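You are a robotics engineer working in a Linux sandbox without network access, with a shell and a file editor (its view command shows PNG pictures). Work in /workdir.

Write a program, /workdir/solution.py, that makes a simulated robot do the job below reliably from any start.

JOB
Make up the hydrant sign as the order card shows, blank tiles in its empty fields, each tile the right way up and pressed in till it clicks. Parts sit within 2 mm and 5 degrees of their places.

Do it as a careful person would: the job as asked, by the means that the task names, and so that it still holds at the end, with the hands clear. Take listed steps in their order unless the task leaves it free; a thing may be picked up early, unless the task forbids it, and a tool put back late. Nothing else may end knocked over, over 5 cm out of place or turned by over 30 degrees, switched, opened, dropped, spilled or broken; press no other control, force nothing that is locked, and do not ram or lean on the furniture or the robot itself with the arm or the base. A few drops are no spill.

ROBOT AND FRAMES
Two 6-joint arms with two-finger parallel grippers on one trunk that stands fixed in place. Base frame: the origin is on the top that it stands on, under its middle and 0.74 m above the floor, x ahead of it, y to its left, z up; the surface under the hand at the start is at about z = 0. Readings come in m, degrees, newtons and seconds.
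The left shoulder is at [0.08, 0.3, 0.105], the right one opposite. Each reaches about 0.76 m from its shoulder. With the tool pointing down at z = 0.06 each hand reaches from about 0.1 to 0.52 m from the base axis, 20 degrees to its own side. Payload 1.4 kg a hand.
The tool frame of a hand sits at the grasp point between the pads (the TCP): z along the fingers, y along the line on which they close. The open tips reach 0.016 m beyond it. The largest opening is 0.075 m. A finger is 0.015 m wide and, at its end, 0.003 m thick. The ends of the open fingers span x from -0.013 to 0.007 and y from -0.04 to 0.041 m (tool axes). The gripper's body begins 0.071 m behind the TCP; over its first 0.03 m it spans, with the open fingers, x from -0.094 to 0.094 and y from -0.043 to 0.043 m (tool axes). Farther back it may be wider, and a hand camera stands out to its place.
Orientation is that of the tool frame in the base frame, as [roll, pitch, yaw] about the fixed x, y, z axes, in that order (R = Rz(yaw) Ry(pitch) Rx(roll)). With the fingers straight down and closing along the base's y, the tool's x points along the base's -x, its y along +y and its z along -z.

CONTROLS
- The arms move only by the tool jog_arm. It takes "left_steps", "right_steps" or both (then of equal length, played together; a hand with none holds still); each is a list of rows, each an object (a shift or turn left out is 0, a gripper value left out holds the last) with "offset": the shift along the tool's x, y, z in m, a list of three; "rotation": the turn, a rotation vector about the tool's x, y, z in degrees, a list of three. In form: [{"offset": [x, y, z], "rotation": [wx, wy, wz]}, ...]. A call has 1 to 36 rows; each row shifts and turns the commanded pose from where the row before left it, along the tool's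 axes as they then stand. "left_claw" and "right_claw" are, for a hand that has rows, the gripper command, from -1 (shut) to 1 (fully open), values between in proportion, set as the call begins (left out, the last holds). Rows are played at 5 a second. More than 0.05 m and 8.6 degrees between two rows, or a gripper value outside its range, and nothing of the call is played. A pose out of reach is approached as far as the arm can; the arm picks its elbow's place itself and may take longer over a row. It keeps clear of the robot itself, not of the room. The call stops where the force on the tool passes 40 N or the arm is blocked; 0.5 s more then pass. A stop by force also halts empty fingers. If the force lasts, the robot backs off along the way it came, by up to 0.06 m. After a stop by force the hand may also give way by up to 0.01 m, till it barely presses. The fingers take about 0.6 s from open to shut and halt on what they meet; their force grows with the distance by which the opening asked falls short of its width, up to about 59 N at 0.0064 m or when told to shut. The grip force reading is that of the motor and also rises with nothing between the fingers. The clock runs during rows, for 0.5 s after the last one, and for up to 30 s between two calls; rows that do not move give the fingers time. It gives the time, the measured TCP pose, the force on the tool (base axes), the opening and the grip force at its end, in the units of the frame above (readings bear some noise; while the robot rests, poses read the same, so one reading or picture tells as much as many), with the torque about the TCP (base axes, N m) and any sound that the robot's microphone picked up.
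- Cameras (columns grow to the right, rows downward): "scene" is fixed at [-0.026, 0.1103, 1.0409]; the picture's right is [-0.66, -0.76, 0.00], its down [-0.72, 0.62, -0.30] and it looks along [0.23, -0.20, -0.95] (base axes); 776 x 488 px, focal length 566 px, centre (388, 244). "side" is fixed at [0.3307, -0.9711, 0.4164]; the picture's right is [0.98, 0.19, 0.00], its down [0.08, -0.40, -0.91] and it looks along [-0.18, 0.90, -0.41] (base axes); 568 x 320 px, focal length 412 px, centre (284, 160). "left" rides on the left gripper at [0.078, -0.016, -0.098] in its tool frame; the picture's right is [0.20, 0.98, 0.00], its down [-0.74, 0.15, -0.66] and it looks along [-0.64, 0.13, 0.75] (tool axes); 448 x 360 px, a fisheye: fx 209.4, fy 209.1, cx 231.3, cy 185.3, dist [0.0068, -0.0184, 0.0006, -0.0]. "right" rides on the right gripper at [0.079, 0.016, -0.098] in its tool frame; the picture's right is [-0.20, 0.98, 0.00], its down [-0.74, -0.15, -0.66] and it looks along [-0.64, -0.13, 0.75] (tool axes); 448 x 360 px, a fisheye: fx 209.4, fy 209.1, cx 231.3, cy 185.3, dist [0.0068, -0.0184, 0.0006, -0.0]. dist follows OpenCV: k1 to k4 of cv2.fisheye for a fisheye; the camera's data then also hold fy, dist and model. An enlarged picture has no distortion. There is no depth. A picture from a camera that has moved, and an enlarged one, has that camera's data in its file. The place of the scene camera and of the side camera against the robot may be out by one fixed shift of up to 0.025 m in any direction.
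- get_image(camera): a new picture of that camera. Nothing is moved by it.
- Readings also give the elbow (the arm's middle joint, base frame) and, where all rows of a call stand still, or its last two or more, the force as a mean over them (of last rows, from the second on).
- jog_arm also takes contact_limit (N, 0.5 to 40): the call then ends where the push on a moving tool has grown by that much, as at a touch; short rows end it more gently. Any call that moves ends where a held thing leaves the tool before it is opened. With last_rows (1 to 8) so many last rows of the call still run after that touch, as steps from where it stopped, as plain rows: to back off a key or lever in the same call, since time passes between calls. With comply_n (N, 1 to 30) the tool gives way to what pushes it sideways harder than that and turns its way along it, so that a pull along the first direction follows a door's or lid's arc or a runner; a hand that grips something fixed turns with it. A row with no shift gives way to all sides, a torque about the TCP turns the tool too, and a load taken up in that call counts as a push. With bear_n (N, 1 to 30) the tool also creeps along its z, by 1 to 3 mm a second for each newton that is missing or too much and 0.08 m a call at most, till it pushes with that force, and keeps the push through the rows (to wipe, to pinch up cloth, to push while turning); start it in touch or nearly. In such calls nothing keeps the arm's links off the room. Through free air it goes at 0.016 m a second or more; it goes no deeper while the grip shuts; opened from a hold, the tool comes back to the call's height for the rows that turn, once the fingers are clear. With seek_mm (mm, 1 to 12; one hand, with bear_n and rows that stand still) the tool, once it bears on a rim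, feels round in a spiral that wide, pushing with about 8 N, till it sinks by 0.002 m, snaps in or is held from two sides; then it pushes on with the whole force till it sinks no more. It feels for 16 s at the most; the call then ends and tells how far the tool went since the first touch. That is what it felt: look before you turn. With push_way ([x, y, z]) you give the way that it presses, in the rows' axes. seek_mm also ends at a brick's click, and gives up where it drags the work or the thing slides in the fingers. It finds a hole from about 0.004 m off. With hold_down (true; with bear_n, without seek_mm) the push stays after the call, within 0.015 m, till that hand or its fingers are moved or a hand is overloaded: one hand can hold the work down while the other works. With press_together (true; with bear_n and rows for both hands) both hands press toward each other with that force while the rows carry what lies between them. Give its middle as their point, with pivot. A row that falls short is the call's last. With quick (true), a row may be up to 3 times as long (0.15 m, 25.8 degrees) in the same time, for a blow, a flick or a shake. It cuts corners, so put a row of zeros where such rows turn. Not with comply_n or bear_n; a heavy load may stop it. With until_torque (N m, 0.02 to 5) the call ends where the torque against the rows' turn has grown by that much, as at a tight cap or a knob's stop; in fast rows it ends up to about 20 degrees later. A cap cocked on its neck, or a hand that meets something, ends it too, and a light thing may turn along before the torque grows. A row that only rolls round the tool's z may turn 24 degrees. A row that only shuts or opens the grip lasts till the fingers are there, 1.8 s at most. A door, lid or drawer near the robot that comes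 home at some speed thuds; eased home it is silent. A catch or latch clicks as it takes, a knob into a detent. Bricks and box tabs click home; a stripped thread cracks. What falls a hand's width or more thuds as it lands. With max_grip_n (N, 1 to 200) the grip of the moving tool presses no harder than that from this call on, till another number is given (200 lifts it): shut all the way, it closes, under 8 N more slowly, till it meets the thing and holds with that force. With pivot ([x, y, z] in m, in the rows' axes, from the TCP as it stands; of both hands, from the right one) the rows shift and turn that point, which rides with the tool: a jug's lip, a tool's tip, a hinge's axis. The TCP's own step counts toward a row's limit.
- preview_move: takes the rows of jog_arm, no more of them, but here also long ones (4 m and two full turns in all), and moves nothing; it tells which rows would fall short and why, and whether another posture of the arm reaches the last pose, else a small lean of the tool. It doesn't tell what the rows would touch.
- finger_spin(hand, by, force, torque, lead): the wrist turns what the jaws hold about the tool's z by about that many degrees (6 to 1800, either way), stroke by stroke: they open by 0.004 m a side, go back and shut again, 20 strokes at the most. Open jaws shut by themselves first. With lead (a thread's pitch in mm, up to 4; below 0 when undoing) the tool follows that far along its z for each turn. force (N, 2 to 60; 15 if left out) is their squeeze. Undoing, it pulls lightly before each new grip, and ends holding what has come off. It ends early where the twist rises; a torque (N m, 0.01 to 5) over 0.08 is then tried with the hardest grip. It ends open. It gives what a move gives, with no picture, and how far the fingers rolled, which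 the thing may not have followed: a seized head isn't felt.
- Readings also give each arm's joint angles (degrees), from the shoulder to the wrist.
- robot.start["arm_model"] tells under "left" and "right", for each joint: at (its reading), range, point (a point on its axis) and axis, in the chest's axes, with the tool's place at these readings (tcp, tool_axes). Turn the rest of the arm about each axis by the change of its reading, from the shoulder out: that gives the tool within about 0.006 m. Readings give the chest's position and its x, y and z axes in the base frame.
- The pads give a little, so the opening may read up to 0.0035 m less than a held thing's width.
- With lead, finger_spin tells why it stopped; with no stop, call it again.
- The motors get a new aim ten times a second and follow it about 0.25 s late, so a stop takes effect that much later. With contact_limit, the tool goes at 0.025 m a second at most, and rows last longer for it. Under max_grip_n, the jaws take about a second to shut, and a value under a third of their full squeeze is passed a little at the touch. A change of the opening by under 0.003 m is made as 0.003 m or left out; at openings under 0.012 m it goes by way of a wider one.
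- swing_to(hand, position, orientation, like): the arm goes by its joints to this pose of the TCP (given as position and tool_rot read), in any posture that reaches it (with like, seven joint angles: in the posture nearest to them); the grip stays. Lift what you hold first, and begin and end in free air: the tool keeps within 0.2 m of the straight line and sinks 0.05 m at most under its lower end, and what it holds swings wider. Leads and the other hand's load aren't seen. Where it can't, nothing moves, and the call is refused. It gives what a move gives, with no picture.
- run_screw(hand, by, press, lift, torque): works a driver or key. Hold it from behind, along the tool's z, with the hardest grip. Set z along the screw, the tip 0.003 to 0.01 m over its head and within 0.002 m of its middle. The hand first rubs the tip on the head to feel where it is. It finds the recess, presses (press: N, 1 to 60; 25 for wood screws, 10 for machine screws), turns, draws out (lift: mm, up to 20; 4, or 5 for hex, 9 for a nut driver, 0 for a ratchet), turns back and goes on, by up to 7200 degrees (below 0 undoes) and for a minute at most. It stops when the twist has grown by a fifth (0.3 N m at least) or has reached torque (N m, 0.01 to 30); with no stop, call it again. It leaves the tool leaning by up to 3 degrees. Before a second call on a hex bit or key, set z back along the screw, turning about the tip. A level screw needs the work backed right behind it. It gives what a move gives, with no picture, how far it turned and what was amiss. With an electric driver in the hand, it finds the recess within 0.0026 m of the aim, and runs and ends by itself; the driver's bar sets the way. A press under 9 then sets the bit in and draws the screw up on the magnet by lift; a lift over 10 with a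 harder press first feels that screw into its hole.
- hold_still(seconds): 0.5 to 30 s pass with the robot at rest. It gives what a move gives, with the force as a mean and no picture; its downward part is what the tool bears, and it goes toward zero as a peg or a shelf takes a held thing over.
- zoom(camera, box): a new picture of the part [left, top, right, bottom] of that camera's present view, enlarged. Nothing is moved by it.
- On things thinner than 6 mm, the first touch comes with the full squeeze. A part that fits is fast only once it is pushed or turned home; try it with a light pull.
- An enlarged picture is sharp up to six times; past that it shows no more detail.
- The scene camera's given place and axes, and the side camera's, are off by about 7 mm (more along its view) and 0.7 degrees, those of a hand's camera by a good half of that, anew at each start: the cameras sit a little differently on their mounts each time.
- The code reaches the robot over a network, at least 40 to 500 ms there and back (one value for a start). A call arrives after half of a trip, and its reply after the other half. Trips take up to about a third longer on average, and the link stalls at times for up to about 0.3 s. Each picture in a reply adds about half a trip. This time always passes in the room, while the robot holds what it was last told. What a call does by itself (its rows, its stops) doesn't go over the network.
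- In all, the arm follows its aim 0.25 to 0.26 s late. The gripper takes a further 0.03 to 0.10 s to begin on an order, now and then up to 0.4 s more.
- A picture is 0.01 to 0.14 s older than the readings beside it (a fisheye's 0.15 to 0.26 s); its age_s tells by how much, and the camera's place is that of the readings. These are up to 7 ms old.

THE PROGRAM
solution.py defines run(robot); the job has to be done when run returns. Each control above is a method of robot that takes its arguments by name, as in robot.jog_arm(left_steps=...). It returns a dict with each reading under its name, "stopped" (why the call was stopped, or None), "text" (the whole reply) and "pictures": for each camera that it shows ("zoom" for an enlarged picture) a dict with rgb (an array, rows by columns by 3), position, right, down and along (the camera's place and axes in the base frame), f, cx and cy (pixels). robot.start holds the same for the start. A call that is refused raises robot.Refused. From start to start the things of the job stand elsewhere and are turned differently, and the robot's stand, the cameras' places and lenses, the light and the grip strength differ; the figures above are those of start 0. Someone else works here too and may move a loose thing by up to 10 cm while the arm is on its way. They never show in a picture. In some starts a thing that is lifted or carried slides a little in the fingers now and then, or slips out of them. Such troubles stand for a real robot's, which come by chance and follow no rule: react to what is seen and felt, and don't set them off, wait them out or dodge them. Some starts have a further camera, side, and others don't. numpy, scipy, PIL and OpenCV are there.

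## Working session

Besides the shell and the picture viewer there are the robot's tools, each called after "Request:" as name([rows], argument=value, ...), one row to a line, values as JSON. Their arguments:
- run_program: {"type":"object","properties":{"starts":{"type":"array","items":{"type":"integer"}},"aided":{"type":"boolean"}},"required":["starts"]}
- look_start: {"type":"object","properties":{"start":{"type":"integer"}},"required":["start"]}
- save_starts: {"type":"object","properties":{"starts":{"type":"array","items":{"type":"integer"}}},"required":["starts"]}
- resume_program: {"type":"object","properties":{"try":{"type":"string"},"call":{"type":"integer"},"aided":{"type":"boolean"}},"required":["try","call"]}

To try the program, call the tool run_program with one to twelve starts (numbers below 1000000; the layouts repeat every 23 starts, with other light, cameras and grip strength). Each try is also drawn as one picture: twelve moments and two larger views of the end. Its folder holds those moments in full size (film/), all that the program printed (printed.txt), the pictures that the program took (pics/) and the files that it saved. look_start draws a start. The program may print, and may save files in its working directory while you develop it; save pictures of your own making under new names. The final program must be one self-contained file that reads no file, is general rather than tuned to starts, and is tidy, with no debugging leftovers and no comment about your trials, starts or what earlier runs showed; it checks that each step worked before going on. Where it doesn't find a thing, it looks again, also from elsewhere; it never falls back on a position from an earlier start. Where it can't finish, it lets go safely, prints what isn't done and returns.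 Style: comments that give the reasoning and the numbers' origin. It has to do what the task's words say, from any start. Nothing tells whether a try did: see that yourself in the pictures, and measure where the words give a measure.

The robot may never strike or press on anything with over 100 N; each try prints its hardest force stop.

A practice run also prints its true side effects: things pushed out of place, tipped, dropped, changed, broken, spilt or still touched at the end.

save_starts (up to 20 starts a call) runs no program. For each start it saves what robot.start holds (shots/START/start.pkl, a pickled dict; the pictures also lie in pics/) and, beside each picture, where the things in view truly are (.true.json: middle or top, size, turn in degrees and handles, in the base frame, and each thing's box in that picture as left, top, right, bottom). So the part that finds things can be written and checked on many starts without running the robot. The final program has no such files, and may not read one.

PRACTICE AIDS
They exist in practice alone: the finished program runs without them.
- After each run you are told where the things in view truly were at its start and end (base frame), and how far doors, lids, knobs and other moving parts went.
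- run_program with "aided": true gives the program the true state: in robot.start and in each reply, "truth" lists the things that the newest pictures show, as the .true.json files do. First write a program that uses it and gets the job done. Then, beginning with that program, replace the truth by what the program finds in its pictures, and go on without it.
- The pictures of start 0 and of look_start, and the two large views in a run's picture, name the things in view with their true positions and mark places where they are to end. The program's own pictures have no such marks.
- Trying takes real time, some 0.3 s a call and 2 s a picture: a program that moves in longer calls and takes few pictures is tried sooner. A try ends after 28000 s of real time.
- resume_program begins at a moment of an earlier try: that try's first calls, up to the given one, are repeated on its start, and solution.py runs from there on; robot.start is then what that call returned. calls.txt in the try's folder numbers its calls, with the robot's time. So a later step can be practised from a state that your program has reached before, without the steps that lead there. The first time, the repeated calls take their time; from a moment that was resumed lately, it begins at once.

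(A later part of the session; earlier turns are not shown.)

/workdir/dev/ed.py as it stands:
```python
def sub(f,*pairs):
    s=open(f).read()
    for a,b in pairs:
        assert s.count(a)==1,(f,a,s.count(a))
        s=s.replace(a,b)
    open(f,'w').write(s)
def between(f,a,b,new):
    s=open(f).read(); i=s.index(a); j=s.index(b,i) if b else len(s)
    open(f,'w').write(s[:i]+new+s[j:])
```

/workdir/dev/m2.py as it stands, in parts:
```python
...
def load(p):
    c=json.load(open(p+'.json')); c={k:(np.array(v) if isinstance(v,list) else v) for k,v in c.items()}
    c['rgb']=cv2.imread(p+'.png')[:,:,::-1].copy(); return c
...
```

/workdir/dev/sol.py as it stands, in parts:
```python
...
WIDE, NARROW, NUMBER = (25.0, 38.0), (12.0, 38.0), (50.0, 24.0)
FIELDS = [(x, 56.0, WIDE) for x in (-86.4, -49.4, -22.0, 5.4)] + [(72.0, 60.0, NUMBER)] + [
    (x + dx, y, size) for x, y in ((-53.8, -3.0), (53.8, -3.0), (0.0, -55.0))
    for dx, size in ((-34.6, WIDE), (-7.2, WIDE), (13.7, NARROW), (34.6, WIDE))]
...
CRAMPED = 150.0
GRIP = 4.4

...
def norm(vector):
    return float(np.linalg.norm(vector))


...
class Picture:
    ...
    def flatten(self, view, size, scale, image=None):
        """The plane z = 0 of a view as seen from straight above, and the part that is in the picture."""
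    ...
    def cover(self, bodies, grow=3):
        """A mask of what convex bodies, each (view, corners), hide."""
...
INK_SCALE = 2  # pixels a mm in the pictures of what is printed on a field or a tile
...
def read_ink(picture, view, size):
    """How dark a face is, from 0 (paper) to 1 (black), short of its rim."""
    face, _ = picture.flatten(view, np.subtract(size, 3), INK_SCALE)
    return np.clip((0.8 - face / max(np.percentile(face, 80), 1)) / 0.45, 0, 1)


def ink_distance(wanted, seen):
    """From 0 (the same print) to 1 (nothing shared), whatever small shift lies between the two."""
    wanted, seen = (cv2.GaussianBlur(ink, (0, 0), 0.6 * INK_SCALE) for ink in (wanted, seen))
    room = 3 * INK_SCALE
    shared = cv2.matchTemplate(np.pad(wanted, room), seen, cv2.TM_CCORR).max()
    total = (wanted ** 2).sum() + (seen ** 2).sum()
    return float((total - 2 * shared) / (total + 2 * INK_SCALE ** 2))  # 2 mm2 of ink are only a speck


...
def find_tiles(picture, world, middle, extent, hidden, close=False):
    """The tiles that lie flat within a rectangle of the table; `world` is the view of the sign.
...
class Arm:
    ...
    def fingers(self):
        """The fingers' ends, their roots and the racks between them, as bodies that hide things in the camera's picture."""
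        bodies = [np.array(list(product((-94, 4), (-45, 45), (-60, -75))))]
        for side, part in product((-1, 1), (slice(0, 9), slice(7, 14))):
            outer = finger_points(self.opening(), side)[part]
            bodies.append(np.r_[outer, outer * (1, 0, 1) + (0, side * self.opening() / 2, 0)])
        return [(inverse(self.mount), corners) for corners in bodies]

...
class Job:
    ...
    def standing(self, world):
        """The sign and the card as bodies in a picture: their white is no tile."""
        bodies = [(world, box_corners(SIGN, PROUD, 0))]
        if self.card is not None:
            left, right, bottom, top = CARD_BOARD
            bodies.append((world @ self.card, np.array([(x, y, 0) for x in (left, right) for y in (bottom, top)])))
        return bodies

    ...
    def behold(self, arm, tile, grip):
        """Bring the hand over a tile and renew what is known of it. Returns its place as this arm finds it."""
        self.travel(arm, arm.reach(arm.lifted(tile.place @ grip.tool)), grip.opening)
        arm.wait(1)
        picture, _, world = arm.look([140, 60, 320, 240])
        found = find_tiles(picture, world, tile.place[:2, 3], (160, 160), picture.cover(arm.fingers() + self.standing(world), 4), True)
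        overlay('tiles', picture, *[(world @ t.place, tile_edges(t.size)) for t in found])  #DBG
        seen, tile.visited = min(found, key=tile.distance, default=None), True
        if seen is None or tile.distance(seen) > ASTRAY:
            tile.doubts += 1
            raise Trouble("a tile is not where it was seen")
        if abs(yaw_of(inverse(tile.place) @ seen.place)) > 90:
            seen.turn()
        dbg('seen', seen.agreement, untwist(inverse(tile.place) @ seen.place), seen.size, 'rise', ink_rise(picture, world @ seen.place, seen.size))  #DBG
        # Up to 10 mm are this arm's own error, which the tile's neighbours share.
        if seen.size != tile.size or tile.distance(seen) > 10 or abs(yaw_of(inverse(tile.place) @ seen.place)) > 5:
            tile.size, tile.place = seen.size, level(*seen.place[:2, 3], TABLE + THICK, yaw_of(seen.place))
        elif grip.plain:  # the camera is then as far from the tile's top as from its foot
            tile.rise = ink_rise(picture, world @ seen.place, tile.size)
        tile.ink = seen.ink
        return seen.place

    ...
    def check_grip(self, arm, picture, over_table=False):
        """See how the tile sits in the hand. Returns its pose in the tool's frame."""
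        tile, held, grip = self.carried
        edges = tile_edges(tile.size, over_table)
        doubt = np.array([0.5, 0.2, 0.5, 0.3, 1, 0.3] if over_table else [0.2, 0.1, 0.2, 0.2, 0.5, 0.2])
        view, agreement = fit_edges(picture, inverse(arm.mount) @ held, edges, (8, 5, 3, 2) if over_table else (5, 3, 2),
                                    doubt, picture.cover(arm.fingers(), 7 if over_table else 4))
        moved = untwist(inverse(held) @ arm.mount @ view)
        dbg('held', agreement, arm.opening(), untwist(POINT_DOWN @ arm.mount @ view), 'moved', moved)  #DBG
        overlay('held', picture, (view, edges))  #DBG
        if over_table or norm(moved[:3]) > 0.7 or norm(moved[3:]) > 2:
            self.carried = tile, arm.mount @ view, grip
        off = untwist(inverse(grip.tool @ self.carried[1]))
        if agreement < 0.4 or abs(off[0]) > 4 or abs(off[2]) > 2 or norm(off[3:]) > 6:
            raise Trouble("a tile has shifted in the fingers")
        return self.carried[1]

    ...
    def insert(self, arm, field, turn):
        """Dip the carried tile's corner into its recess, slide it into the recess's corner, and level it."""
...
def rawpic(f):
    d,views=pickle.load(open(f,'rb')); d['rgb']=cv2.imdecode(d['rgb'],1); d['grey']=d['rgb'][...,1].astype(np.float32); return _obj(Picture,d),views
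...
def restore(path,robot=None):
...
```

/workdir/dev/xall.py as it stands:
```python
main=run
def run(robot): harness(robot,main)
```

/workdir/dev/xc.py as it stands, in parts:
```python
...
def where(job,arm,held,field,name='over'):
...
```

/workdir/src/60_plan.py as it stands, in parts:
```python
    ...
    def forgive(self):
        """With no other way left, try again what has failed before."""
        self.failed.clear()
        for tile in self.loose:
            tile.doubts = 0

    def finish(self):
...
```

Request:
run_program(starts=[16,14,9,10])

```text
start 16: the program ran to its end; ended at 1479 s after 943 calls; force stops 0; side effects: none; picture: runs/025_start16/film.png
truly, at the start (base frame, m): letter tile middle [0.244, -0.193, 0.005], turned 99.0 degrees; digit tile middle [0.309, 0.344, 0.005], turned -135.0 degrees; digit tile middle [0.38, -0.205, 0.005], turned -75.0 degrees; digit tile middle [0.149, 0.124, 0.005], turned -57.0 degrees; number tile middle [0.482, -0.133, 0.005], turned 87.0 degrees; digit tile middle [0.354, -0.264, 0.005], turned -72.0 degrees; digit tile middle [0.29, 0.22, 0.005], turned -70.0 degrees; comma tile middle [0.15, 0.318, 0.005], turned 8.0 degrees; digit tile middle [0.215, -0.246, 0.005], turned -99.0 degrees; blank tile middle [0.321, -0.153, 0.005], turned -88.0 degrees; blank tile middle [0.403, 0.276, 0.005], turned -100.0 degrees; narrow blank tile middle [0.085, -0.12, 0.005], turned 166.0 degrees; blank tile middle [0.213, 0.226, 0.005], turned -108.0 degrees; blank tile middle [0.479, 0.261, 0.005], turned -91.0 degrees; digit tile middle [0.263, 0.278, 0.005], turned -79.0 degrees; comma tile middle [0.23, -0.322, 0.005], turned -110.0 degrees
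truly, at the end (base frame, m): letter tile middle [0.374, 0.116, 0.017], turned -90.0 degrees; digit tile middle [0.374, 0.08, 0.017], turned -91.0 degrees; digit tile middle [0.374, 0.052, 0.017], turned -90.0 degrees; digit tile middle [0.374, 0.025, 0.017], turned -90.0 degrees; number tile middle [0.378, -0.042, 0.017], turned -90.0 degrees; digit tile middle [0.354, -0.264, 0.005], turned -72.0 degrees; digit tile middle [0.29, 0.22, 0.005], turned -70.0 degrees; comma tile middle [0.15, 0.318, 0.005], turned 8.0 degrees; digit tile middle [0.215, -0.246, 0.005], turned -99.0 degrees; blank tile middle [0.263, 0.065, 0.017], turned -90.0 degrees; blank tile middle [0.315, 0.011, 0.017], turned -90.0 degrees; narrow blank tile middle [0.315, -0.038, 0.017], turned -90.0 degrees; blank tile middle [0.315, -0.058, 0.017], turned -90.0 degrees; blank tile middle [0.315, -0.017, 0.017], turned -91.0 degrees; digit tile middle [0.263, 0.037, 0.017], turned -90.0 degrees; comma tile middle [0.263, 0.016, 0.017], turned -90.0 degrees
Stopped: no tile for an open field is in reach.
Not done: fields [6, 7, 8, 9], counted in reading order, are not as the card shows.

start 14: the program ran to its end; ended at 1294 s after 846 calls; force stops 0; side effects: none; picture: runs/025_start14/film.png
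truly, at the start (base frame, m): letter tile middle [0.133, -0.109, 0.005], turned -82.0 degrees; digit tile middle [0.317, 0.381, 0.005], turned -83.0 degrees; digit tile middle [0.381, -0.155, 0.005], turned -87.0 degrees; digit tile middle [0.162, 0.164, 0.005], turned -103.0 degrees; number tile middle [0.46, -0.173, 0.005], turned -30.0 degrees; digit tile middle [0.385, -0.221, 0.005], turned -94.0 degrees; digit tile middle [0.301, 0.278, 0.005], turned -93.0 degrees; comma tile middle [0.128, 0.371, 0.005], turned -120.0 degrees; digit tile middle [0.229, -0.147, 0.005], turned -129.0 degrees; blank tile middle [0.289, -0.149, 0.005], turned -69.0 degrees; blank tile middle [0.383, 0.326, 0.005], turned -87.0 degrees; narrow blank tile middle [0.151, 0.076, 0.005], turned 55.0 degrees; blank tile middle [0.244, 0.322, 0.005], turned -79.0 degrees; blank tile middle [0.442, 0.41, 0.005], turned -66.0 degrees; digit tile middle [0.312, 0.33, 0.005], turned -85.0 degrees; comma tile middle [0.244, -0.231, 0.005], turned -67.0 degrees
truly, at the end (base frame, m): letter tile middle [0.374, 0.167, 0.017], turned -90.0 degrees; digit tile middle [0.374, 0.129, 0.017], turned -90.0 degrees; digit tile middle [0.374, 0.102, 0.017], turned -90.0 degrees; digit tile middle [0.374, 0.075, 0.017], turned -90.0 degrees; number tile middle [0.378, 0.008, 0.017], turned -90.0 degrees; digit tile middle [0.315, 0.169, 0.017], turned -90.0 degrees; digit tile middle [0.315, 0.141, 0.017], turned -90.0 degrees; comma tile middle [0.315, 0.12, 0.017], turned -89.0 degrees; digit tile middle [0.315, 0.099, 0.017], turned -90.0 degrees; blank tile middle [0.315, -0.009, 0.017], turned -90.0 degrees; blank tile middle [0.315, 0.033, 0.017], turned 90.0 degrees; narrow blank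 tile middle [0.315, 0.012, 0.017], turned 89.0 degrees; blank tile middle [0.315, 0.061, 0.017], turned 90.0 degrees; blank tile middle [0.263, 0.115, 0.017], turned 90.0 degrees; digit tile middle [0.263, 0.087, 0.017], turned -90.0 degrees; comma tile middle [0.263, 0.066, 0.017], turned -90.0 degrees
Done: every tile has snapped in, and the sign reads as the card does.

start 9: the program ran to its end; ended at 2276 s after 1294 calls; force stops 0; side effects: none; picture: runs/025_start9/film.png
truly, at the start (base frame, m): letter tile middle [0.143, -0.093, 0.005], turned -52.0 degrees; digit tile middle [0.269, 0.428, 0.005], turned -90.0 degrees; digit tile middle [0.369, -0.163, 0.005], turned -75.0 degrees; digit tile middle [0.113, 0.136, 0.005], turned -101.0 degrees; number tile middle [0.37, -0.248, 0.005], turned -79.0 degrees; digit tile middle [0.218, -0.185, 0.005], turned 68.0 degrees; digit tile middle [0.261, 0.273, 0.005], turned -89.0 degrees; comma tile middle [0.345, 0.264, 0.005], turned -122.0 degrees; digit tile middle [0.286, -0.169, 0.005], turned -109.0 degrees; blank tile middle [0.329, -0.102, 0.005], turned -90.0 degrees; blank tile middle [0.41, 0.318, 0.005], turned -85.0 degrees; narrow blank tile middle [0.125, 0.002, 0.005], turned -72.0 degrees; blank tile middle [0.166, 0.238, 0.005], turned -90.0 degrees; blank tile middle [0.442, 0.381, 0.005], turned -93.0 degrees; digit tile middle [0.315, 0.351, 0.005], turned -87.0 degrees; comma tile middle [0.148, -0.179, 0.005], turned 163.0 degrees
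truly, at the end (base frame, m): letter tile middle [0.374, 0.167, 0.017], turned -90.0 degrees; digit tile middle [0.374, 0.129, 0.017], turned -90.0 degrees; digit tile middle [0.374, 0.102, 0.017], turned -90.0 degrees; digit tile middle [0.374, 0.075, 0.017], turned -90.0 degrees; number tile middle [0.378, 0.008, 0.017], turned -90.0 degrees; digit tile middle [0.315, 0.168, 0.017], turned -90.0 degrees; digit tile middle [0.315, 0.141, 0.017], turned -90.0 degrees; comma tile middle [0.315, 0.12, 0.017], turned -89.0 degrees; digit tile middle [0.315, 0.099, 0.017], turned -90.0 degrees; blank tile middle [0.315, -0.009, 0.017], turned -90.0 degrees; blank tile middle [0.315, 0.061, 0.017], turned 90.0 degrees; narrow blank tile middle [0.315, 0.012, 0.017], turned -90.0 degrees; blank tile middle [0.166, 0.238, 0.005], turned -90.0 degrees; blank tile middle [0.315, 0.033, 0.017], turned -90.0 degrees; digit tile middle [0.263, 0.087, 0.017], turned -90.0 degrees; comma tile middle [0.263, 0.066, 0.017], turned -90.0 degrees
Stopped: no tile for an open field is in reach.
Not done: fields [14], counted in reading order, are not as the card shows.

start 10: the program ran to its end; ended at 1757 s after 1232 calls; force stops 0; side effects: none; picture: runs/025_start10/film.png
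truly, at the start (base frame, m): letter tile middle [0.116, -0.136, 0.005], turned -67.0 degrees; digit tile middle [0.325, 0.332, 0.005], turned -72.0 degrees; digit tile middle [0.39, -0.162, 0.005], turned -143.0 degrees; digit tile middle [0.162, 0.197, 0.005], turned -58.0 degrees; number tile middle [0.439, -0.238, 0.005], turned 47.0 degrees; digit tile middle [0.38, -0.348, 0.005], turned 147.0 degrees; digit tile middle [0.438, 0.225, 0.005], turned -88.0 degrees; comma tile middle [0.263, 0.339, 0.005], turned 108.0 degrees; digit tile middle [0.197, -0.227, 0.005], turned -54.0 degrees; blank tile middle [0.325, -0.191, 0.005], turned -77.0 degrees; blank tile middle [0.496, 0.266, 0.005], turned -105.0 degrees; narrow blank tile middle [0.166, 0.001, 0.005], turned 118.0 degrees; blank tile middle [0.302, 0.227, 0.005], turned -106.0 degrees; blank tile middle [0.45, 0.339, 0.005], turned -77.0 degrees; digit tile middle [0.354, 0.277, 0.005], turned -94.0 degrees; comma tile middle [0.257, -0.267, 0.005], turned 179.0 degrees
truly, at the end (base frame, m): letter tile middle [0.374, 0.117, 0.017], turned -90.0 degrees; digit tile middle [0.374, 0.08, 0.017], turned -90.0 degrees; digit tile middle [0.374, 0.052, 0.017], turned -90.0 degrees; digit tile middle [0.374, 0.025, 0.017], turned -90.0 degrees; number tile middle [0.439, -0.238, 0.005], turned 47.0 degrees; digit tile middle [0.315, 0.119, 0.017], turned -90.0 degrees; digit tile middle [0.315, 0.091, 0.017], turned -91.0 degrees; comma tile middle [0.315, 0.07, 0.017], turned -90.0 degrees; digit tile middle [0.315, 0.049, 0.017], turned -90.0 degrees; blank tile middle [0.315, -0.059, 0.017], turned -90.0 degrees; blank tile middle [0.263, 0.065, 0.017], turned 90.0 degrees; narrow blank tile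 middle [0.315, -0.038, 0.017], turned 89.0 degrees; blank tile middle [0.315, -0.017, 0.017], turned -90.0 degrees; blank tile middle [0.315, 0.011, 0.017], turned 90.0 degrees; digit tile middle [0.263, 0.037, 0.017], turned -90.0 degrees; comma tile middle [0.263, 0.016, 0.017], turned -90.0 degrees
Stopped: no tile for an open field is in reach.
Not done: fields [5], counted in reading order, are not as the card shows.
```

```bash
cd /workdir; python3 dev/rep.py runs/025_start{16,9,10} | grep -E "!|==|real|loose|R[1-9]" | cut -c1-200 | awk '!/R[0-9]+ .*\|h/ || /!/' | head -90
```

```text
== runs/025_start16
[104 133s] loose 17 set()
[104 133s] loose 17 set()
273 R13 l12 g90 (-289,-167)->(-371,-66) [22.9 -17.5 103.1]
279 R13 l25 g180 (223,-74)->(129,-145) [-34.4 0.0 176.7]
296 R13 l25 g180 (0, 0)
301 R13 l25 g90 (128,-144)->(129,-145) [0.0 0.0 90.0]
520 R13 r25 g0 (234,61)->(129,-145) [0.0 0.0 0.0]
578 R13 l25 g180 (-313,-9)->(-311,-6) [0.0 0.0 180.0]
596 R13 l25 g0 (1, 180) n1 z-11.6 |h1 -0.4 -0.4 1.4 0.1 0.8 t1.3 !627 no tile for an open field is in reach !744 no tile for an open field is in reach !842 no tile for an open field is in reach !939 n
[943 1479s] real 1436.44 cpu 84.67
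== runs/025_start9
[88 127s] loose 17 set()
[88 127s] loose 17 set()
383 R0 l25 g180 (5, 0) n2 z-8.9 !397 a tile has shifted in the fingers S0.31 (153.9 -105.1 -2.9 10.4 10.4 89.4) S0.33 (153.9 -105.1 -2.9 10.4 10.4 89.5)
695 R0 l25 g180 (16, 0) n2 z-9.3 !710 a tile has shifted in the fingers S0.24 (-160.0 96.2 -3.6 -5.7 -8.8 65.5) S0.24 (-165.5 89.9 -7.3 0.0 0.0 89.6)
969 R0 l25 g0 (3, 180) n2 z-10.1 |h1 -0.1 -0.3 1.8 -0.4 -0.8 t1.6 !1002 no tile for an open field is in reach !1096 no tile for an open field is in reach !1193 no tile for an open field is in reach !1
[1294 2275s] real 2075.43 cpu 126.17
== runs/025_start10
[92 109s] loose 17 {4}
[273 359s] loose 17 {4}
910 R0 l25 g180 (3, 0) n1 z-11.5 |h1 0.1 -0.4 0.4 -0.7 -1.1 t1.2 !940 no tile for an open field is in reach !1034 no tile for an open field is in reach !1131 no tile for an open field is in reach !122
[1232 1756s] real 1688.88 cpu 96.09
```

```bash
cd /workdir && python3 dev/rep.py runs/025_start16 | cut -c1-150 | sed -n 1,40p; grep -n -E "too near|seen" runs/025_start16/out.txt | sed -n 6,9p | cut -c1-150; python3 dev/dry.py runs/025_start9/c1002_trouble.pkl runs/025_start10/c0940_trouble.pkl runs/025_start16/c0627_trouble.pkl | cut -c1-250
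```

```text
== runs/025_start16
[104 133s] loose 17 set()
[104 133s] loose 17 set()
106 R1 l25 g180 (3, 0) n1 z-10.2 |h1 -0.4 0.3 1.1 0.3 0.9 t1.2
136 R1 l12 g0 (11, 180) n1 z-11.3 |h1 0.3 -0.2 0.8 -0.9 -0.3 t1.3
167 R1 l25 g0 (10, 180) n1 z-11.0 |h1 0.2 0.2 0.8 0.6 0.8 t1.3
197 R1 l25 g0 (9, 180) n1 z-10.9 |h1 -0.3 -0.4 1.3 0.2 0.7 t1.3
228 R1 l25 g0 (12, 180) n1 z-11.3 |h1 0.1 -0.4 1.2 -0.4 0.1 t1.3
273 R13 l12 g90 (-289,-167)->(-371,-66) [22.9 -17.5 103.1]
279 R13 l25 g180 (223,-74)->(129,-145) [-34.4 0.0 176.7]
296 R13 l25 g180 (0, 0)
301 R13 l25 g90 (128,-144)->(129,-145) [0.0 0.0 90.0]
318 R13 l25 g0 (0, 180) n1 z-11.6 |h4 -0.1 -0.4 0.7 0.0 1.1 t1.2
354 R13 r50 g180 (4, 180) n1 z-11.6 |h1 -0.2 -0.4 0.8 -0.4 0.0 t1.1
385 R13 r12 g180 (15, 180) n2 z-10.2 |h1 -0.4 -0.4 1.1 0.0 0.3 t1.4
419 R13 l25 g180 (14, 0) n1 z-10.5 |h1 -0.2 -0.3 1.2 -0.2 0.6 t1.3
451 R13 l25 g180 (16, 0) n2 z-10.3 |h1 0.1 -0.2 1.2 -0.4 -0.1 t1.2
484 R13 r25 g0 (13, 0) n3 z-10.8 |h1 -0.1 -0.2 1.0 -0.2 0.1 t1.2
520 R13 r25 g0 (234,61)->(129,-145) [0.0 0.0 0.0]
542 R13 l25 g180 (2, 0) n1 z-11.4 |h2 -0.2 -0.3 0.7 -0.2 0.7 t1.2
578 R13 l25 g180 (-313,-9)->(-311,-6) [0.0 0.0 180.0]
596 R13 l25 g0 (1, 180) n1 z-11.6 |h1 -0.4 -0.4 1.4 0.1 0.8 t1.3 !627 no tile for an open field is in reach !744 no tile for an open field is in reach
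[939 1468s] Error Traceback (most recent call last):
[943 1479s] FILLED 13
[943 1479s] real 1436.44 cpu 84.67
182:[279 439s] seen 1.0 [-1.66  2.91  1.08  0.   -0.   -0.39] (12.0, 38.0) rise -12.5
184:[285 448s] seen 1.0 [ 3.95 -2.7   5.97 -0.01 -0.08 -0.31] (25.0, 38.0) rise -0.07
191:[301 473s] seen 1.0 [ 0.21 -0.22  5.09 -0.   -0.05 -0.59] (25.0, 38.0) rise -0.07
193:[307 480s] seen 1.0 [ 1.17 -0.66  5.85 -0.04 -0.01 -0.78] (25.0, 38.0) rise -0.15
NONE[13] switches 0 cpu 0.0
(25.0, 38.0) [-158.15 -152.05   -7.3    -0.     -0.     -0.32] [] [('left', 143, 48), ('right', 551, 2)]
[('left', 13, 180)]
NONE[4] switches 0 cpu 0.0
(50.0, 24.0) [267.18 120.19  -7.3    0.    -0.   136.88] [] [('left', 665, 0), ('right', 401, 25)]
[('right', 4, 0)]
NONE[7] switches 0 cpu 0.0
(25.0, 38.0) [-189.45  -28.79   -7.3     0.      0.     20.54] [(6, 0)] [('left', 240, 46), ('right', 564, 1)]
(12.0, 38.0) [-288.66 -167.41   -7.3    -0.     -0.     98.09] [] [('left', 90, 59), ('right', 622, 0)]
(25.0, 38.0) [ 275.32 -103.2    -7.3    -0.     -0.    170.57] [(8, 180)] [('left', 566, 0), ('right', 161, 56)]
(25.0, 38.0) [293.16  35.58  -7.3    0.    -0.    18.64] [(1, 0), (5, 0)] [('left', 633, 0), ('right', 293, 47)]
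[('left', 7, 180)]
```

```bash
cd /workdir && cat dev/env.py; grep -c refused runs/025_start*/out.txt; ls runs/025_start10 | grep -E "o0(08|09|10)"
```

```text
import pickle,re,numpy as np,os
np.set_printoptions(suppress=True,precision=0,linewidth=200)
for az in (5,50):
  print('az',az,' '.join('%4d'%s for s in range(-120,121,15)))
  for tilt in (15,0,-15,-30):
    line=[]
    for spin in range(-120,121,15):
        f=f'runs/018_start0/p_{az}_{tilt}_{spin}.pkl'
        if not os.path.exists(f): line.append('   -'); continue
        text,ds,qs=pickle.load(open(f,'rb'))
        m=re.search(r'fall short: row (\d+)',text)
        if not m: line.append('%3d*'%ds[-1])
        else:
            k=int(m[1])-9
            line.append('%4d'%ds[k] if k>=0 else '   x')
    print('%4d'%tilt,' '.join(line))
text,ds,qs=pickle.load(open('runs/018_start0/p_5_0_0.pkl','rb'));print(text,ds,np.array(qs))
runs/025_start10/out.txt:0
runs/025_start14/out.txt:1
runs/025_start16/out.txt:13
runs/025_start9/out.txt:0
o0083_survey.jpg
o0084_survey.jpg
o0085_survey.jpg
o0086_survey.jpg
o0087_survey.jpg
o0088_survey.jpg
o0089_survey.jpg
o0090_survey.jpg
o0091_survey.jpg
o0092_glance.jpg
o0098_tiles.jpg
o0102_search.jpg
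o0106_search.jpg
```

```bash
cd /workdir && cat > dev/t22.py <<'E'
from sol import *
rows=[]
for f,i,field in (('runs/025_start9/c1002_trouble.pkl',0,13),('runs/025_start10/c0940_trouble.pkl',0,4),('runs/025_start16/c0627_trouble.pkl',1,7)):
    job,_=restore(f); t=job.loose[i]
    print(t.doubts,t.visited,[round(ink_distance(job.order[field],k),3) for k in (t.ink,t.ink[::-1,::-1].copy())])
    im=np.hstack([t.ink,np.ones((len(t.ink),2))*.5,job.order[field]]); im=cv2.resize(255-255*im,None,fx=4,fy=4,interpolation=cv2.INTER_NEAREST)
    rows.append(np.pad(im,((0,8),(0,780-im.shape[1]))))
cv2.imwrite('/tmp/ink.png',np.vstack(rows))
E
python3 dev/t22.py; grep -n -E "INSPECT|seen" runs/025_start10/out.txt | head -3 | cut -c1-200;  grep -n -E "INSPECT" -A1 runs/025_start9/out.txt | head -8 | cut -c1-200; python3 dev/rep.py runs/025_start9 | cut -c1-150 | tail -18
```

```text
0 True [0.825, 0.825]
0 True [0.168, 0.451]
0 True [0.151, 0.953]
45:[94 115s] INSPECT right (50.0, 24.0) [267.18 120.19  -7.3    0.    -0.   136.88]
46:[98 121s] seen 1.0 [-0.37 -0.21 -2.07 -0.    0.05 -0.1 ] (50.0, 24.0) rise -0.23
47:[183 231s] INSPECT left (25.0, 38.0) [-301.87    6.96   -7.3     0.      0.     18.81]
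254:[508 908s] INSPECT left (25.0, 38.0) [-271.76   -3.04   -7.3     0.     -0.      2.46]
255-[512 914s] seen 1.0 [-2.74 -2.83 -1.32 -0.    0.04  0.04] (25.0, 38.0) rise 0.2
256:[513 914s] INSPECT left (25.0, 38.0) [-189.83   85.57   -7.3     0.      0.     14.84]
257-[517 919s] seen 1.0 [-2.42 -0.26 -1.94  0.    0.03 -0.03] (25.0, 38.0) rise 0.07
258:[518 919s] INSPECT left (25.0, 38.0) [ -56.37 -204.26   -7.3    -0.     -0.    169.02]
259-[523 933s] seen 1.0 [-2.87 -0.32  2.18  0.    0.04 -0.12] (25.0, 38.0) rise -0.1
260:[528 945s] INSPECT right (25.0, 38.0) [242.32  50.5   -7.3    0.    -0.    14.51]
261-[533 958s] seen 1.0 [ 1.72  0.1  -0.9  -0.    0.   -0.03] (25.0, 38.0) rise 0.25
336 R0 l25 g180 (8, 180) n1 z-11.8 |h1 -0.2 -0.3 0.7 -0.5 -0.9 t1.7
365 R0 l25 g0 (265,-100)->(197,-105) [0.0 22.0 0.0]
383 R0 l25 g180 (5, 0) n2 z-8.9 !397 a tile has shifted in the fingers S0.31 (153.9 -105.1 -2.9 10.4 10.4 89.4) S0.33 (153.9 -105.1 -2.9 10.4 10.4 89.
554 R0 l25 g270 (197,-103)->(197,-105) [17.3 17.3 -88.8]
572 R0 l25 g0 (5, 0) n1 z-10.0 |h1 -0.4 -0.2 1.6 -0.5 0.6 t1.7
601 R0 r25 g0 (12, 0) n1 z-11.3 |h2 -0.1 0.3 0.8 0.0 -0.6 t1.2
634 R0 r12 g180 (15, 180) n1 z-10.9 |h1 0.0 -0.4 1.0 -0.5 0.8 t1.3
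664 R0 l25 g180 (14, 0) n1 z-10.3 |h1 0.1 -0.4 1.2 0.0 -0.0 t1.7
695 R0 l25 g180 (16, 0) n2 z-9.3 !710 a tile has shifted in the fingers S0.24 (-160.0 96.2 -3.6 -5.7 -8.8 65.5) S0.24 (-165.5 89.9 -7.3 0.0 0.0 89.6)
819 R0 l25 g180 (-204,86)->(-22,-148) [0.0 0.0 180.0]
846 R0 r50 g0 (4, 0) n1 z-11.9 |h1 -0.6 0.1 0.8 -0.0 -0.2 t1.1
881 R0 r25 g0 (16, 0) n2 z-10.3 |h1 0.2 0.4 1.1 0.5 -0.3 t1.6
914 R0 r25 g0 (242,50)->(197,-65) [0.0 0.0 0.0]
933 R0 l25 g0 (2, 0) n2 z-10.3 |h1 -0.0 -0.4 1.6 -0.7 -0.6 t1.6
969 R0 l25 g0 (3, 180) n2 z-10.1 |h1 -0.1 -0.3 1.8 -0.4 -0.8 t1.6 !1002 no tile for an open field is in reach !1096 no tile for an open field is in re
[1290 2265s] Error Traceback (most recent call last):
[1294 2275s] FILLED 16
[1294 2275s] real 2075.43 cpu 126.17[ WARN:0@0.284] global loadsave.cpp:1063 imwrite_ Unsupported depth image for selected encoder is fallbacked to CV_8U.
```

View /tmp/ink.png

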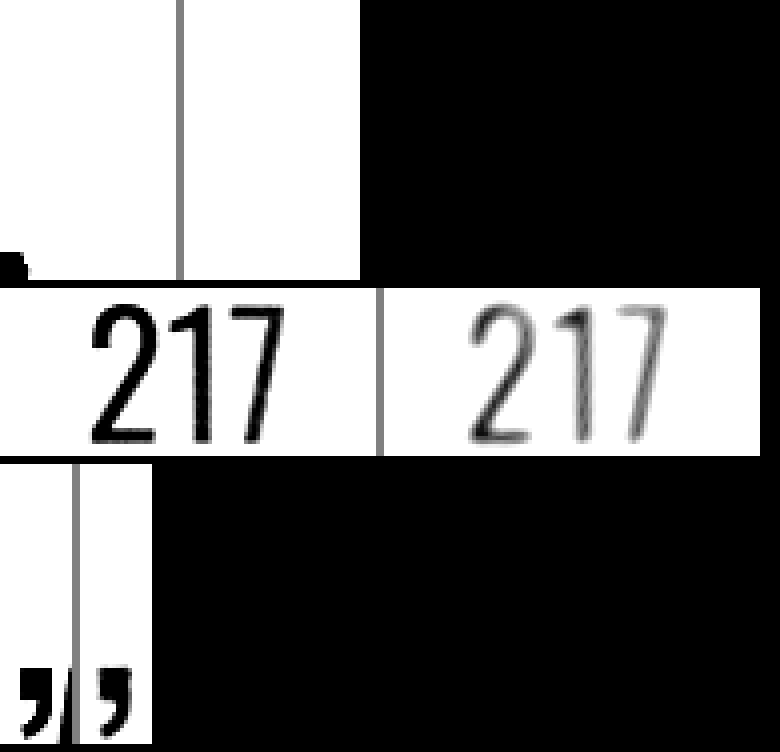

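```bash
cd /workdir && grep -B7 "TROUBLE a tile has shifted" runs/025_start9/out.txt | grep -v creep | cut -c1-190; cat > dev/t23.py <<'E'
from sol import *
import glob
def dist(wanted,seen,gain,blur):
    wanted, seen = (cv2.GaussianBlur(ink, (0, 0), blur * INK_SCALE) for ink in (wanted, seen))
    wanted=wanted*np.float32(np.clip(np.sqrt(((seen**2).sum()+1e-6)/((wanted**2).sum()+1e-6)),1/gain,gain))
    room = 3 * INK_SCALE
    shared = cv2.matchTemplate(np.pad(wanted, room), seen, cv2.TM_CCORR).max()
    total = (wanted ** 2).sum() + (seen ** 2).sum()
    return float((total - 2 * shared) / (total + 2 * INK_SCALE ** 2))
jobs=[]
for f in sorted(glob.glob('runs/02[2-5]_start*/c*prep.pkl')):
    jobs.append((f,restore(f)[0]))
for gain,blur in ((1,.6),(2,.6),(2,.8),(2,.45)):
    right=[];wrong=[]
    for f,job in jobs:
        same=np.array([[FIELDS[a][2]==FIELDS[b][2] and dist(job.order[a],job.order[b],2,.6)<.06 for a in range(17)] for b in range(17)])
        for t in job.loose:
            d={(k,u):dist(job.order[k],ink,gain,blur) for k in range(17) if FIELDS[k][2]==t.size for u,ink in ((0,t.ink),(180,t.ink[::-1,::-1].copy()))}
            b=min(d,key=d.get); right.append((round(d[b],3),b[0],f[5:16]))
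            o=[(round(v,3),b[0],k,u) for (k,u),v in d.items() if not same[b[0],k] or (u!=b[1] and b[0] not in(0,9,10,11,12,13) and v>.07)]
            if o: wrong.append(min(o))
    print(gain,blur,len(right),sorted(right)[::-1][:6],'\n   ',sorted(wrong)[:6])
E
python3 dev/t23.py
```

```text
[391 710s] nearmoved [-0.47  0.07 -0.6  -0.03 -0.06  0.09]
[391 710s] near 0.0 1.0 place [ 196.58 -105.     -3.16    0.07   -0.07  135.27] off [ 2.23 -0.51  1.37  0.05  0.12  0.16]
[394 715s] nearmoved [-2.33  0.95  0.2  -0.02 -0.04 -0.34]
[394 715s] near -0.41 1.0 place [ 197.56 -107.31   -2.96    0.11   -0.12  134.93] off [ 1.6  -1.25 -1.05  0.34 -0.07  0.13]
[397 719s] held 0.9 37.0 [   0.7    -0.23   -8.88   -1.4     0.32 -179.62] moved [ 0.9   0.23  1.48 -0.2  -0.96  0.37]
[397 719s] TROUBLE a tile has shifted in the fingers
--
[704 1279s] nearmoved [-0.35  0.2  -0.98  0.01 -0.05  0.43]
[704 1279s] near 0.0 1.0 place [-192.69   84.71   -9.02    0.02   -0.07   15.12] off [-1.27 -2.6   1.5   0.25 -0.13 -0.08]
[707 1282s] nearmoved [ 0.22  0.25  0.05  0.01 -0.05  0.02]
[707 1282s] near -0.45 1.0 place [-192.55   85.01   -8.97    0.04   -0.11   15.14] off [-0.65 -0.05 -1.04 -0.25  0.09  0.12]
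[710 1287s] held 0.85 37.0 [ -0.87  -0.14  -9.32  -2.48   0.07 179.98] moved [ 0.22  0.14  1.04  0.04  1.67 -0.  ]
[710 1287s] TROUBLE a tile has shifted in the fingers
1 0.6 340 [(0.168, 4, '025_start10'), (0.124, 1, '023_start0/'), (0.123, 5, '024_start0/'), (0.113, 3, '024_start0/'), (0.113, 3, '023_start0/'), (0.103, 5, '023_start6/')] 
    [(0.073, 3, 3, 180), (0.099, 5, 1, 180), (0.101, 1, 1, 180), (0.102, 1, 1, 0), (0.102, 5, 1, 180), (0.103, 1, 1, 180)]
2 0.6 340 [(0.04, 4, '025_start10'), (0.036, 4, '023_start0/'), (0.035, 4, '024_start0/'), (0.032, 4, '022_start32'), (0.032, 4, '022_start25'), (0.031, 4, '023_start19')] 
    [(0.099, 5, 1, 180), (0.1, 1, 1, 180), (0.101, 1, 1, 180), (0.101, 1, 1, 180), (0.102, 1, 1, 0), (0.102, 5, 1, 180)]
2 0.8 340 [(0.032, 4, '025_start10'), (0.026, 4, '024_start0/'), (0.026, 4, '023_start0/'), (0.024, 4, '022_start32'), (0.023, 4, '022_start25'), (0.022, 4, '023_start19')] 
    [(0.09, 5, 1, 180), (0.091, 1, 1, 180), (0.092, 1, 1, 180), (0.092, 1, 1, 180), (0.092, 5, 1, 0), (0.092, 5, 1, 180)]
2 0.45 340 [(0.047, 4, '025_start10'), (0.046, 4, '024_start0/'), (0.046, 4, '023_start0/'), (0.041, 4, '022_start25'), (0.04, 4, '023_start19'), (0.04, 4, '022_start32')] 
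    [(0.107, 1, 1, 180), (0.107, 5, 1, 180), (0.109, 1, 1, 0), (0.109, 1, 1, 180), (0.11, 1, 1, 180), (0.11, 5, 1, 180)]
```

```bash
cd /workdir && cat > dev/t24.py <<'E'
import re,glob,numpy as np
np.set_printoptions(suppress=True,precision=2,linewidth=200)
def nums(l): return [[float(v) for v in x.split()] for x in re.findall(r'\[([-\d. e+]+)\]',l)]
R=[];NM=[];FL=[]
for f in sorted(glob.glob('runs/02[0-9]_start*/out.txt')):
    off=None; arm=None; z=None
    for l in open(f):
        if 'PLAN' in l: arm=l.split('PLAN')[1].split()[0]; off=None; plain='(' in l.rsplit('] ',1)[-1]
        elif ' nearmoved ' in l: NM.append(nums(l)[-1])
        elif ' near ' in l: off=nums(l)[-1]
        elif ' held ' in l and off is not None:
            z=nums(l)[0][2]; R.append((f[5:16]+arm[0],off[2],z+11.4,nums(l)[1][2])); off=None
        elif ' flat ' in l: FL.append((z+11.4,nums(l)[0][2],max(map(abs,nums(l)[0][:2]))))
A=np.array([r[1:] for r in R]); print(len(A),A.mean(0),A.std(0),np.percentile(A,[0,2,10,50,90,98,100],axis=0).T)
print(np.polyfit(A[:,0],A[:,1],1))
for k in sorted({r[0] for r in R}):
    B=np.array([r[1:] for r in R if r[0]==k]); print(k,len(B),'%.1f/%.1f'%(B[:,2].mean(),B[:,2].std()),end=' | ')
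print(); NM=np.array(NM); print(np.percentile(np.linalg.norm(NM[:,:3],axis=1),[50,90,99,100]))
FL=np.array(FL)
for lo,hi in((-3,-.5),(-.5,.5),(.5,1),(1,1.5),(1.5,3)):
    s=FL[(FL[:,0]>=lo)&(FL[:,0]<hi)]; print(lo,hi,len(s),s[:,1].mean().round(2),s[:,1].max(),(s[:,2]>2.2).sum())
E
python3 dev/t24.py
```

```text
Traceback (most recent call last):
  File "/workdir/dev/t24.py", line 12, in <module>
    z=nums(l)[0][2]; R.append((f[5:16]+arm[0],off[2],z+11.4,nums(l)[1][2])); off=None
      ~~~~~~~^^^
IndexError: list index out of range
```

```bash
cd /workdir && sed -i "s/elif ' held ' in l and off is not None:/elif ' held ' in l and off is not None and nums(l):/" dev/t24.py && python3 dev/t24.py
```

```text
317 [0.15 0.4  0.46] [0.61 0.7  0.41] [[-1.2  -1.13 -0.74  0.17  0.91  1.11  1.2 ]
 [-1.38 -0.91 -0.41  0.36  1.37  1.96  2.52]
 [-0.44 -0.23 -0.03  0.43  1.03  1.46  1.78]]
[-0.88  0.53]
020_start0/l 45 0.8/0.4 | 020_start0/r 7 0.2/0.4 | 020_start1/l 2 0.3/0.2 | 020_start1/r 17 0.3/0.4 | 020_start13l 5 0.4/0.1 | 020_start13r 10 0.6/0.4 | 020_start19l 1 0.1/0.0 | 020_start19r 13 0.3/0.4 | 021_start0/r 16 0.6/0.6 | 021_start13l 1 0.2/0.0 | 021_start13r 3 0.0/0.3 | 021_start19r 12 0.3/0.3 | 021_start6/l 4 0.4/0.2 | 021_start6/r 2 -0.0/0.3 | 023_start0/r 13 0.4/0.3 | 023_start13l 1 0.6/0.0 | 023_start13r 17 0.5/0.3 | 023_start19r 17 0.5/0.3 | 023_start6/l 5 0.4/0.2 | 023_start6/r 11 0.5/0.4 | 024_start0/r 17 0.3/0.3 | 024_start14l 3 0.3/0.1 | 024_start16l 10 0.5/0.3 | 024_start16r 3 0.2/0.2 | 024_start6/l 5 0.4/0.1 | 024_start6/r 12 0.3/0.3 | 025_start10l 14 0.5/0.3 | 025_start10r 2 0.2/0.4 | 025_start14l 15 0.4/0.3 | 025_start14r 3 0.1/0.3 | 025_start16l 10 0.6/0.3 | 025_start16r 3 0.1/0.3 | 025_start9/l 14 0.4/0.4 | 025_start9/r 4 0.4/0.4 | 
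[0.99 1.68 2.44 2.88]
-3 -0.5 23 0.89 1.51 0
-0.5 0.5 140 0.91 1.66 0
0.5 1 52 1.12 4.68 1
1 1.5 33 1.25 2.76 1
1.5 3 9 1.84 3.15 1
```

```bash
cd /workdir && cat > /tmp/e3.py <<'E'
import sys; sys.path.insert(0,'dev')
from ed import *
sub('src/00_head.py',('GRIP = 4.4','GRIP = 4.7'))
sub('src/50_handle.py',
('abs(off[0]) > 4 or abs(off[2]) > 2 or','abs(off[0]) > 4 or not -2.5 < off[2] < 2 or'),
('''        # Up to 10 mm are this arm's own error, which the tile's neighbours share.
''','''        covered = picture.flatten(world @ seen.place, np.subtract(seen.size, 3), INK_SCALE, hidden)[0] > 0
        tile.ink = np.where(covered, tile.ink if seen.size == tile.size else 0, seen.ink)  # a fingertip is no print
        # Up to 10 mm are this arm's own error, which the tile's neighbours share.
'''),
('''        elif grip.plain:  # the camera''','''        elif grip.plain and not covered.any():  # the camera'''),
('''        tile.ink = seen.ink
''',''),
('''        found = find_tiles(picture, world, tile.place[:2, 3], (160, 160), picture.cover(arm.fingers() + self.standing(world), 4), True)
''','''        hidden = picture.cover(arm.fingers() + self.standing(world), 4)
        found = find_tiles(picture, world, tile.place[:2, 3], (160, 160), hidden, True)
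'''))
sub('src/20_vision.py',
('''    """From 0 (the same print) to 1 (nothing shared), whatever small shift lies between the two."""
    wanted, seen = (cv2.GaussianBlur(ink, (0, 0), 0.6 * INK_SCALE) for ink in (wanted, seen))
''','''    """From 0 (the same print) to 1 (nothing shared), whatever small shift lies between the two.

    In a blurred picture thin strokes come out pale, so either print may be half as dark as the other.
    """
    wanted, seen = (cv2.GaussianBlur(ink, (0, 0), 0.6 * INK_SCALE) for ink in (wanted, seen))
    wanted *= np.clip(norm(seen) / (norm(wanted) + 1e-6), 0.5, 2)
'''))
E
python3 /tmp/e3.py; python3 dev/build.py dev/xall.py; cat > dev/t25.py <<'E'
from sol import *
import glob
log={n:r for n,_,_,r in pickle.load(open('runs/025_start16/log.pkl','rb'))}
job,_=restore('runs/025_start16/c0627_trouble.pkl'); arm=job.arms[0]; arm.reply=log[278]
p,views=rawpic('runs/025_start16/r0279_tiles.pkl')
hidden=p.cover(arm.fingers(),4)
im=p.rgb[...,::-1].copy(); im[hidden>0]=im[hidden>0]//2+np.array([0,0,100],np.uint8)
cv2.imwrite('/tmp/a.png',im)
for v in views:
    cov=p.flatten(v,np.subtract(NARROW,3),INK_SCALE,hidden)[0]>0
    ink=np.where(cov,0,read_ink(p,v,NARROW)); print(ink.dtype,cov.mean(),[ink_distance(job.order[7],k) for k in (ink,ink[::-1,::-1].copy())])
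for a in range(17): print(a,' '.join('%.2f'%min(ink_distance(job.order[a],job.order[b]),ink_distance(job.order[a],job.order[b][::-1,::-1].copy())) if FIELDS[a][2]==FIELDS[b][2] else '  - ' for b in range(17))) if a in (0,1,2,3,6,8,14,16) else 0
E
python3 dev/t25.py
```

```text
float32 0.21349206349206348 [0.20077896118164062, 0.7904115319252014]
0 0.00 0.46 0.32 0.24   -  0.45 0.49   -  0.40 0.96 0.96   -  0.96 0.96 0.56   -  0.37
1 0.47 0.00 0.42 0.36   -  0.00 0.47   -  0.22 0.92 0.92   -  0.92 0.92 0.23   -  0.30
2 0.32 0.42 0.00 0.18   -  0.42 0.31   -  0.38 0.95 0.95   -  0.95 0.95 0.46   -  0.20
3 0.24 0.36 0.18 0.00   -  0.35 0.33   -  0.40 0.95 0.95   -  0.95 0.95 0.41   -  0.18
6 0.49 0.46 0.31 0.33   -  0.47 -0.00   -  0.37 0.94 0.94   -  0.94 0.94 0.34   -  0.20
8 0.40 0.22 0.38 0.40   -  0.22 0.37   -  0.00 0.95 0.95   -  0.95 0.95 0.41   -  0.44
14 0.56 0.23 0.46 0.41   -  0.23 0.34   -  0.41 0.91 0.91   -  0.91 0.91 0.00   -  0.36
16 0.37 0.30 0.20 0.18   -  0.30 0.20   -  0.44 0.94 0.94   -  0.94 0.94 0.36   -  -0.00
```

View /tmp/a.png

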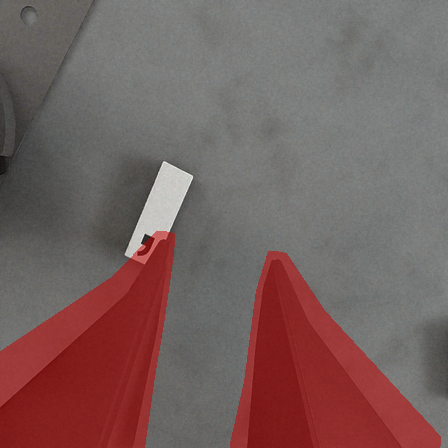

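```bash
cd /workdir && cat > /tmp/e4.py <<'E'
import sys; sys.path.insert(0,'dev')
from ed import *
sub('src/60_plan.py',
('''        """With no other way left, try again what has failed before."""
        self.failed.clear()
        for tile in self.loose:
            tile.doubts = 0
''','''        """With no other way left, try again what has failed before, and read the tiles afresh."""
        self.failed.clear()
        for tile in self.loose:
            tile.doubts, tile.visited = 0, False
'''))
E
python3 /tmp/e4.py; python3 dev/build.py dev/xall.py
```

```text
(no output)
```

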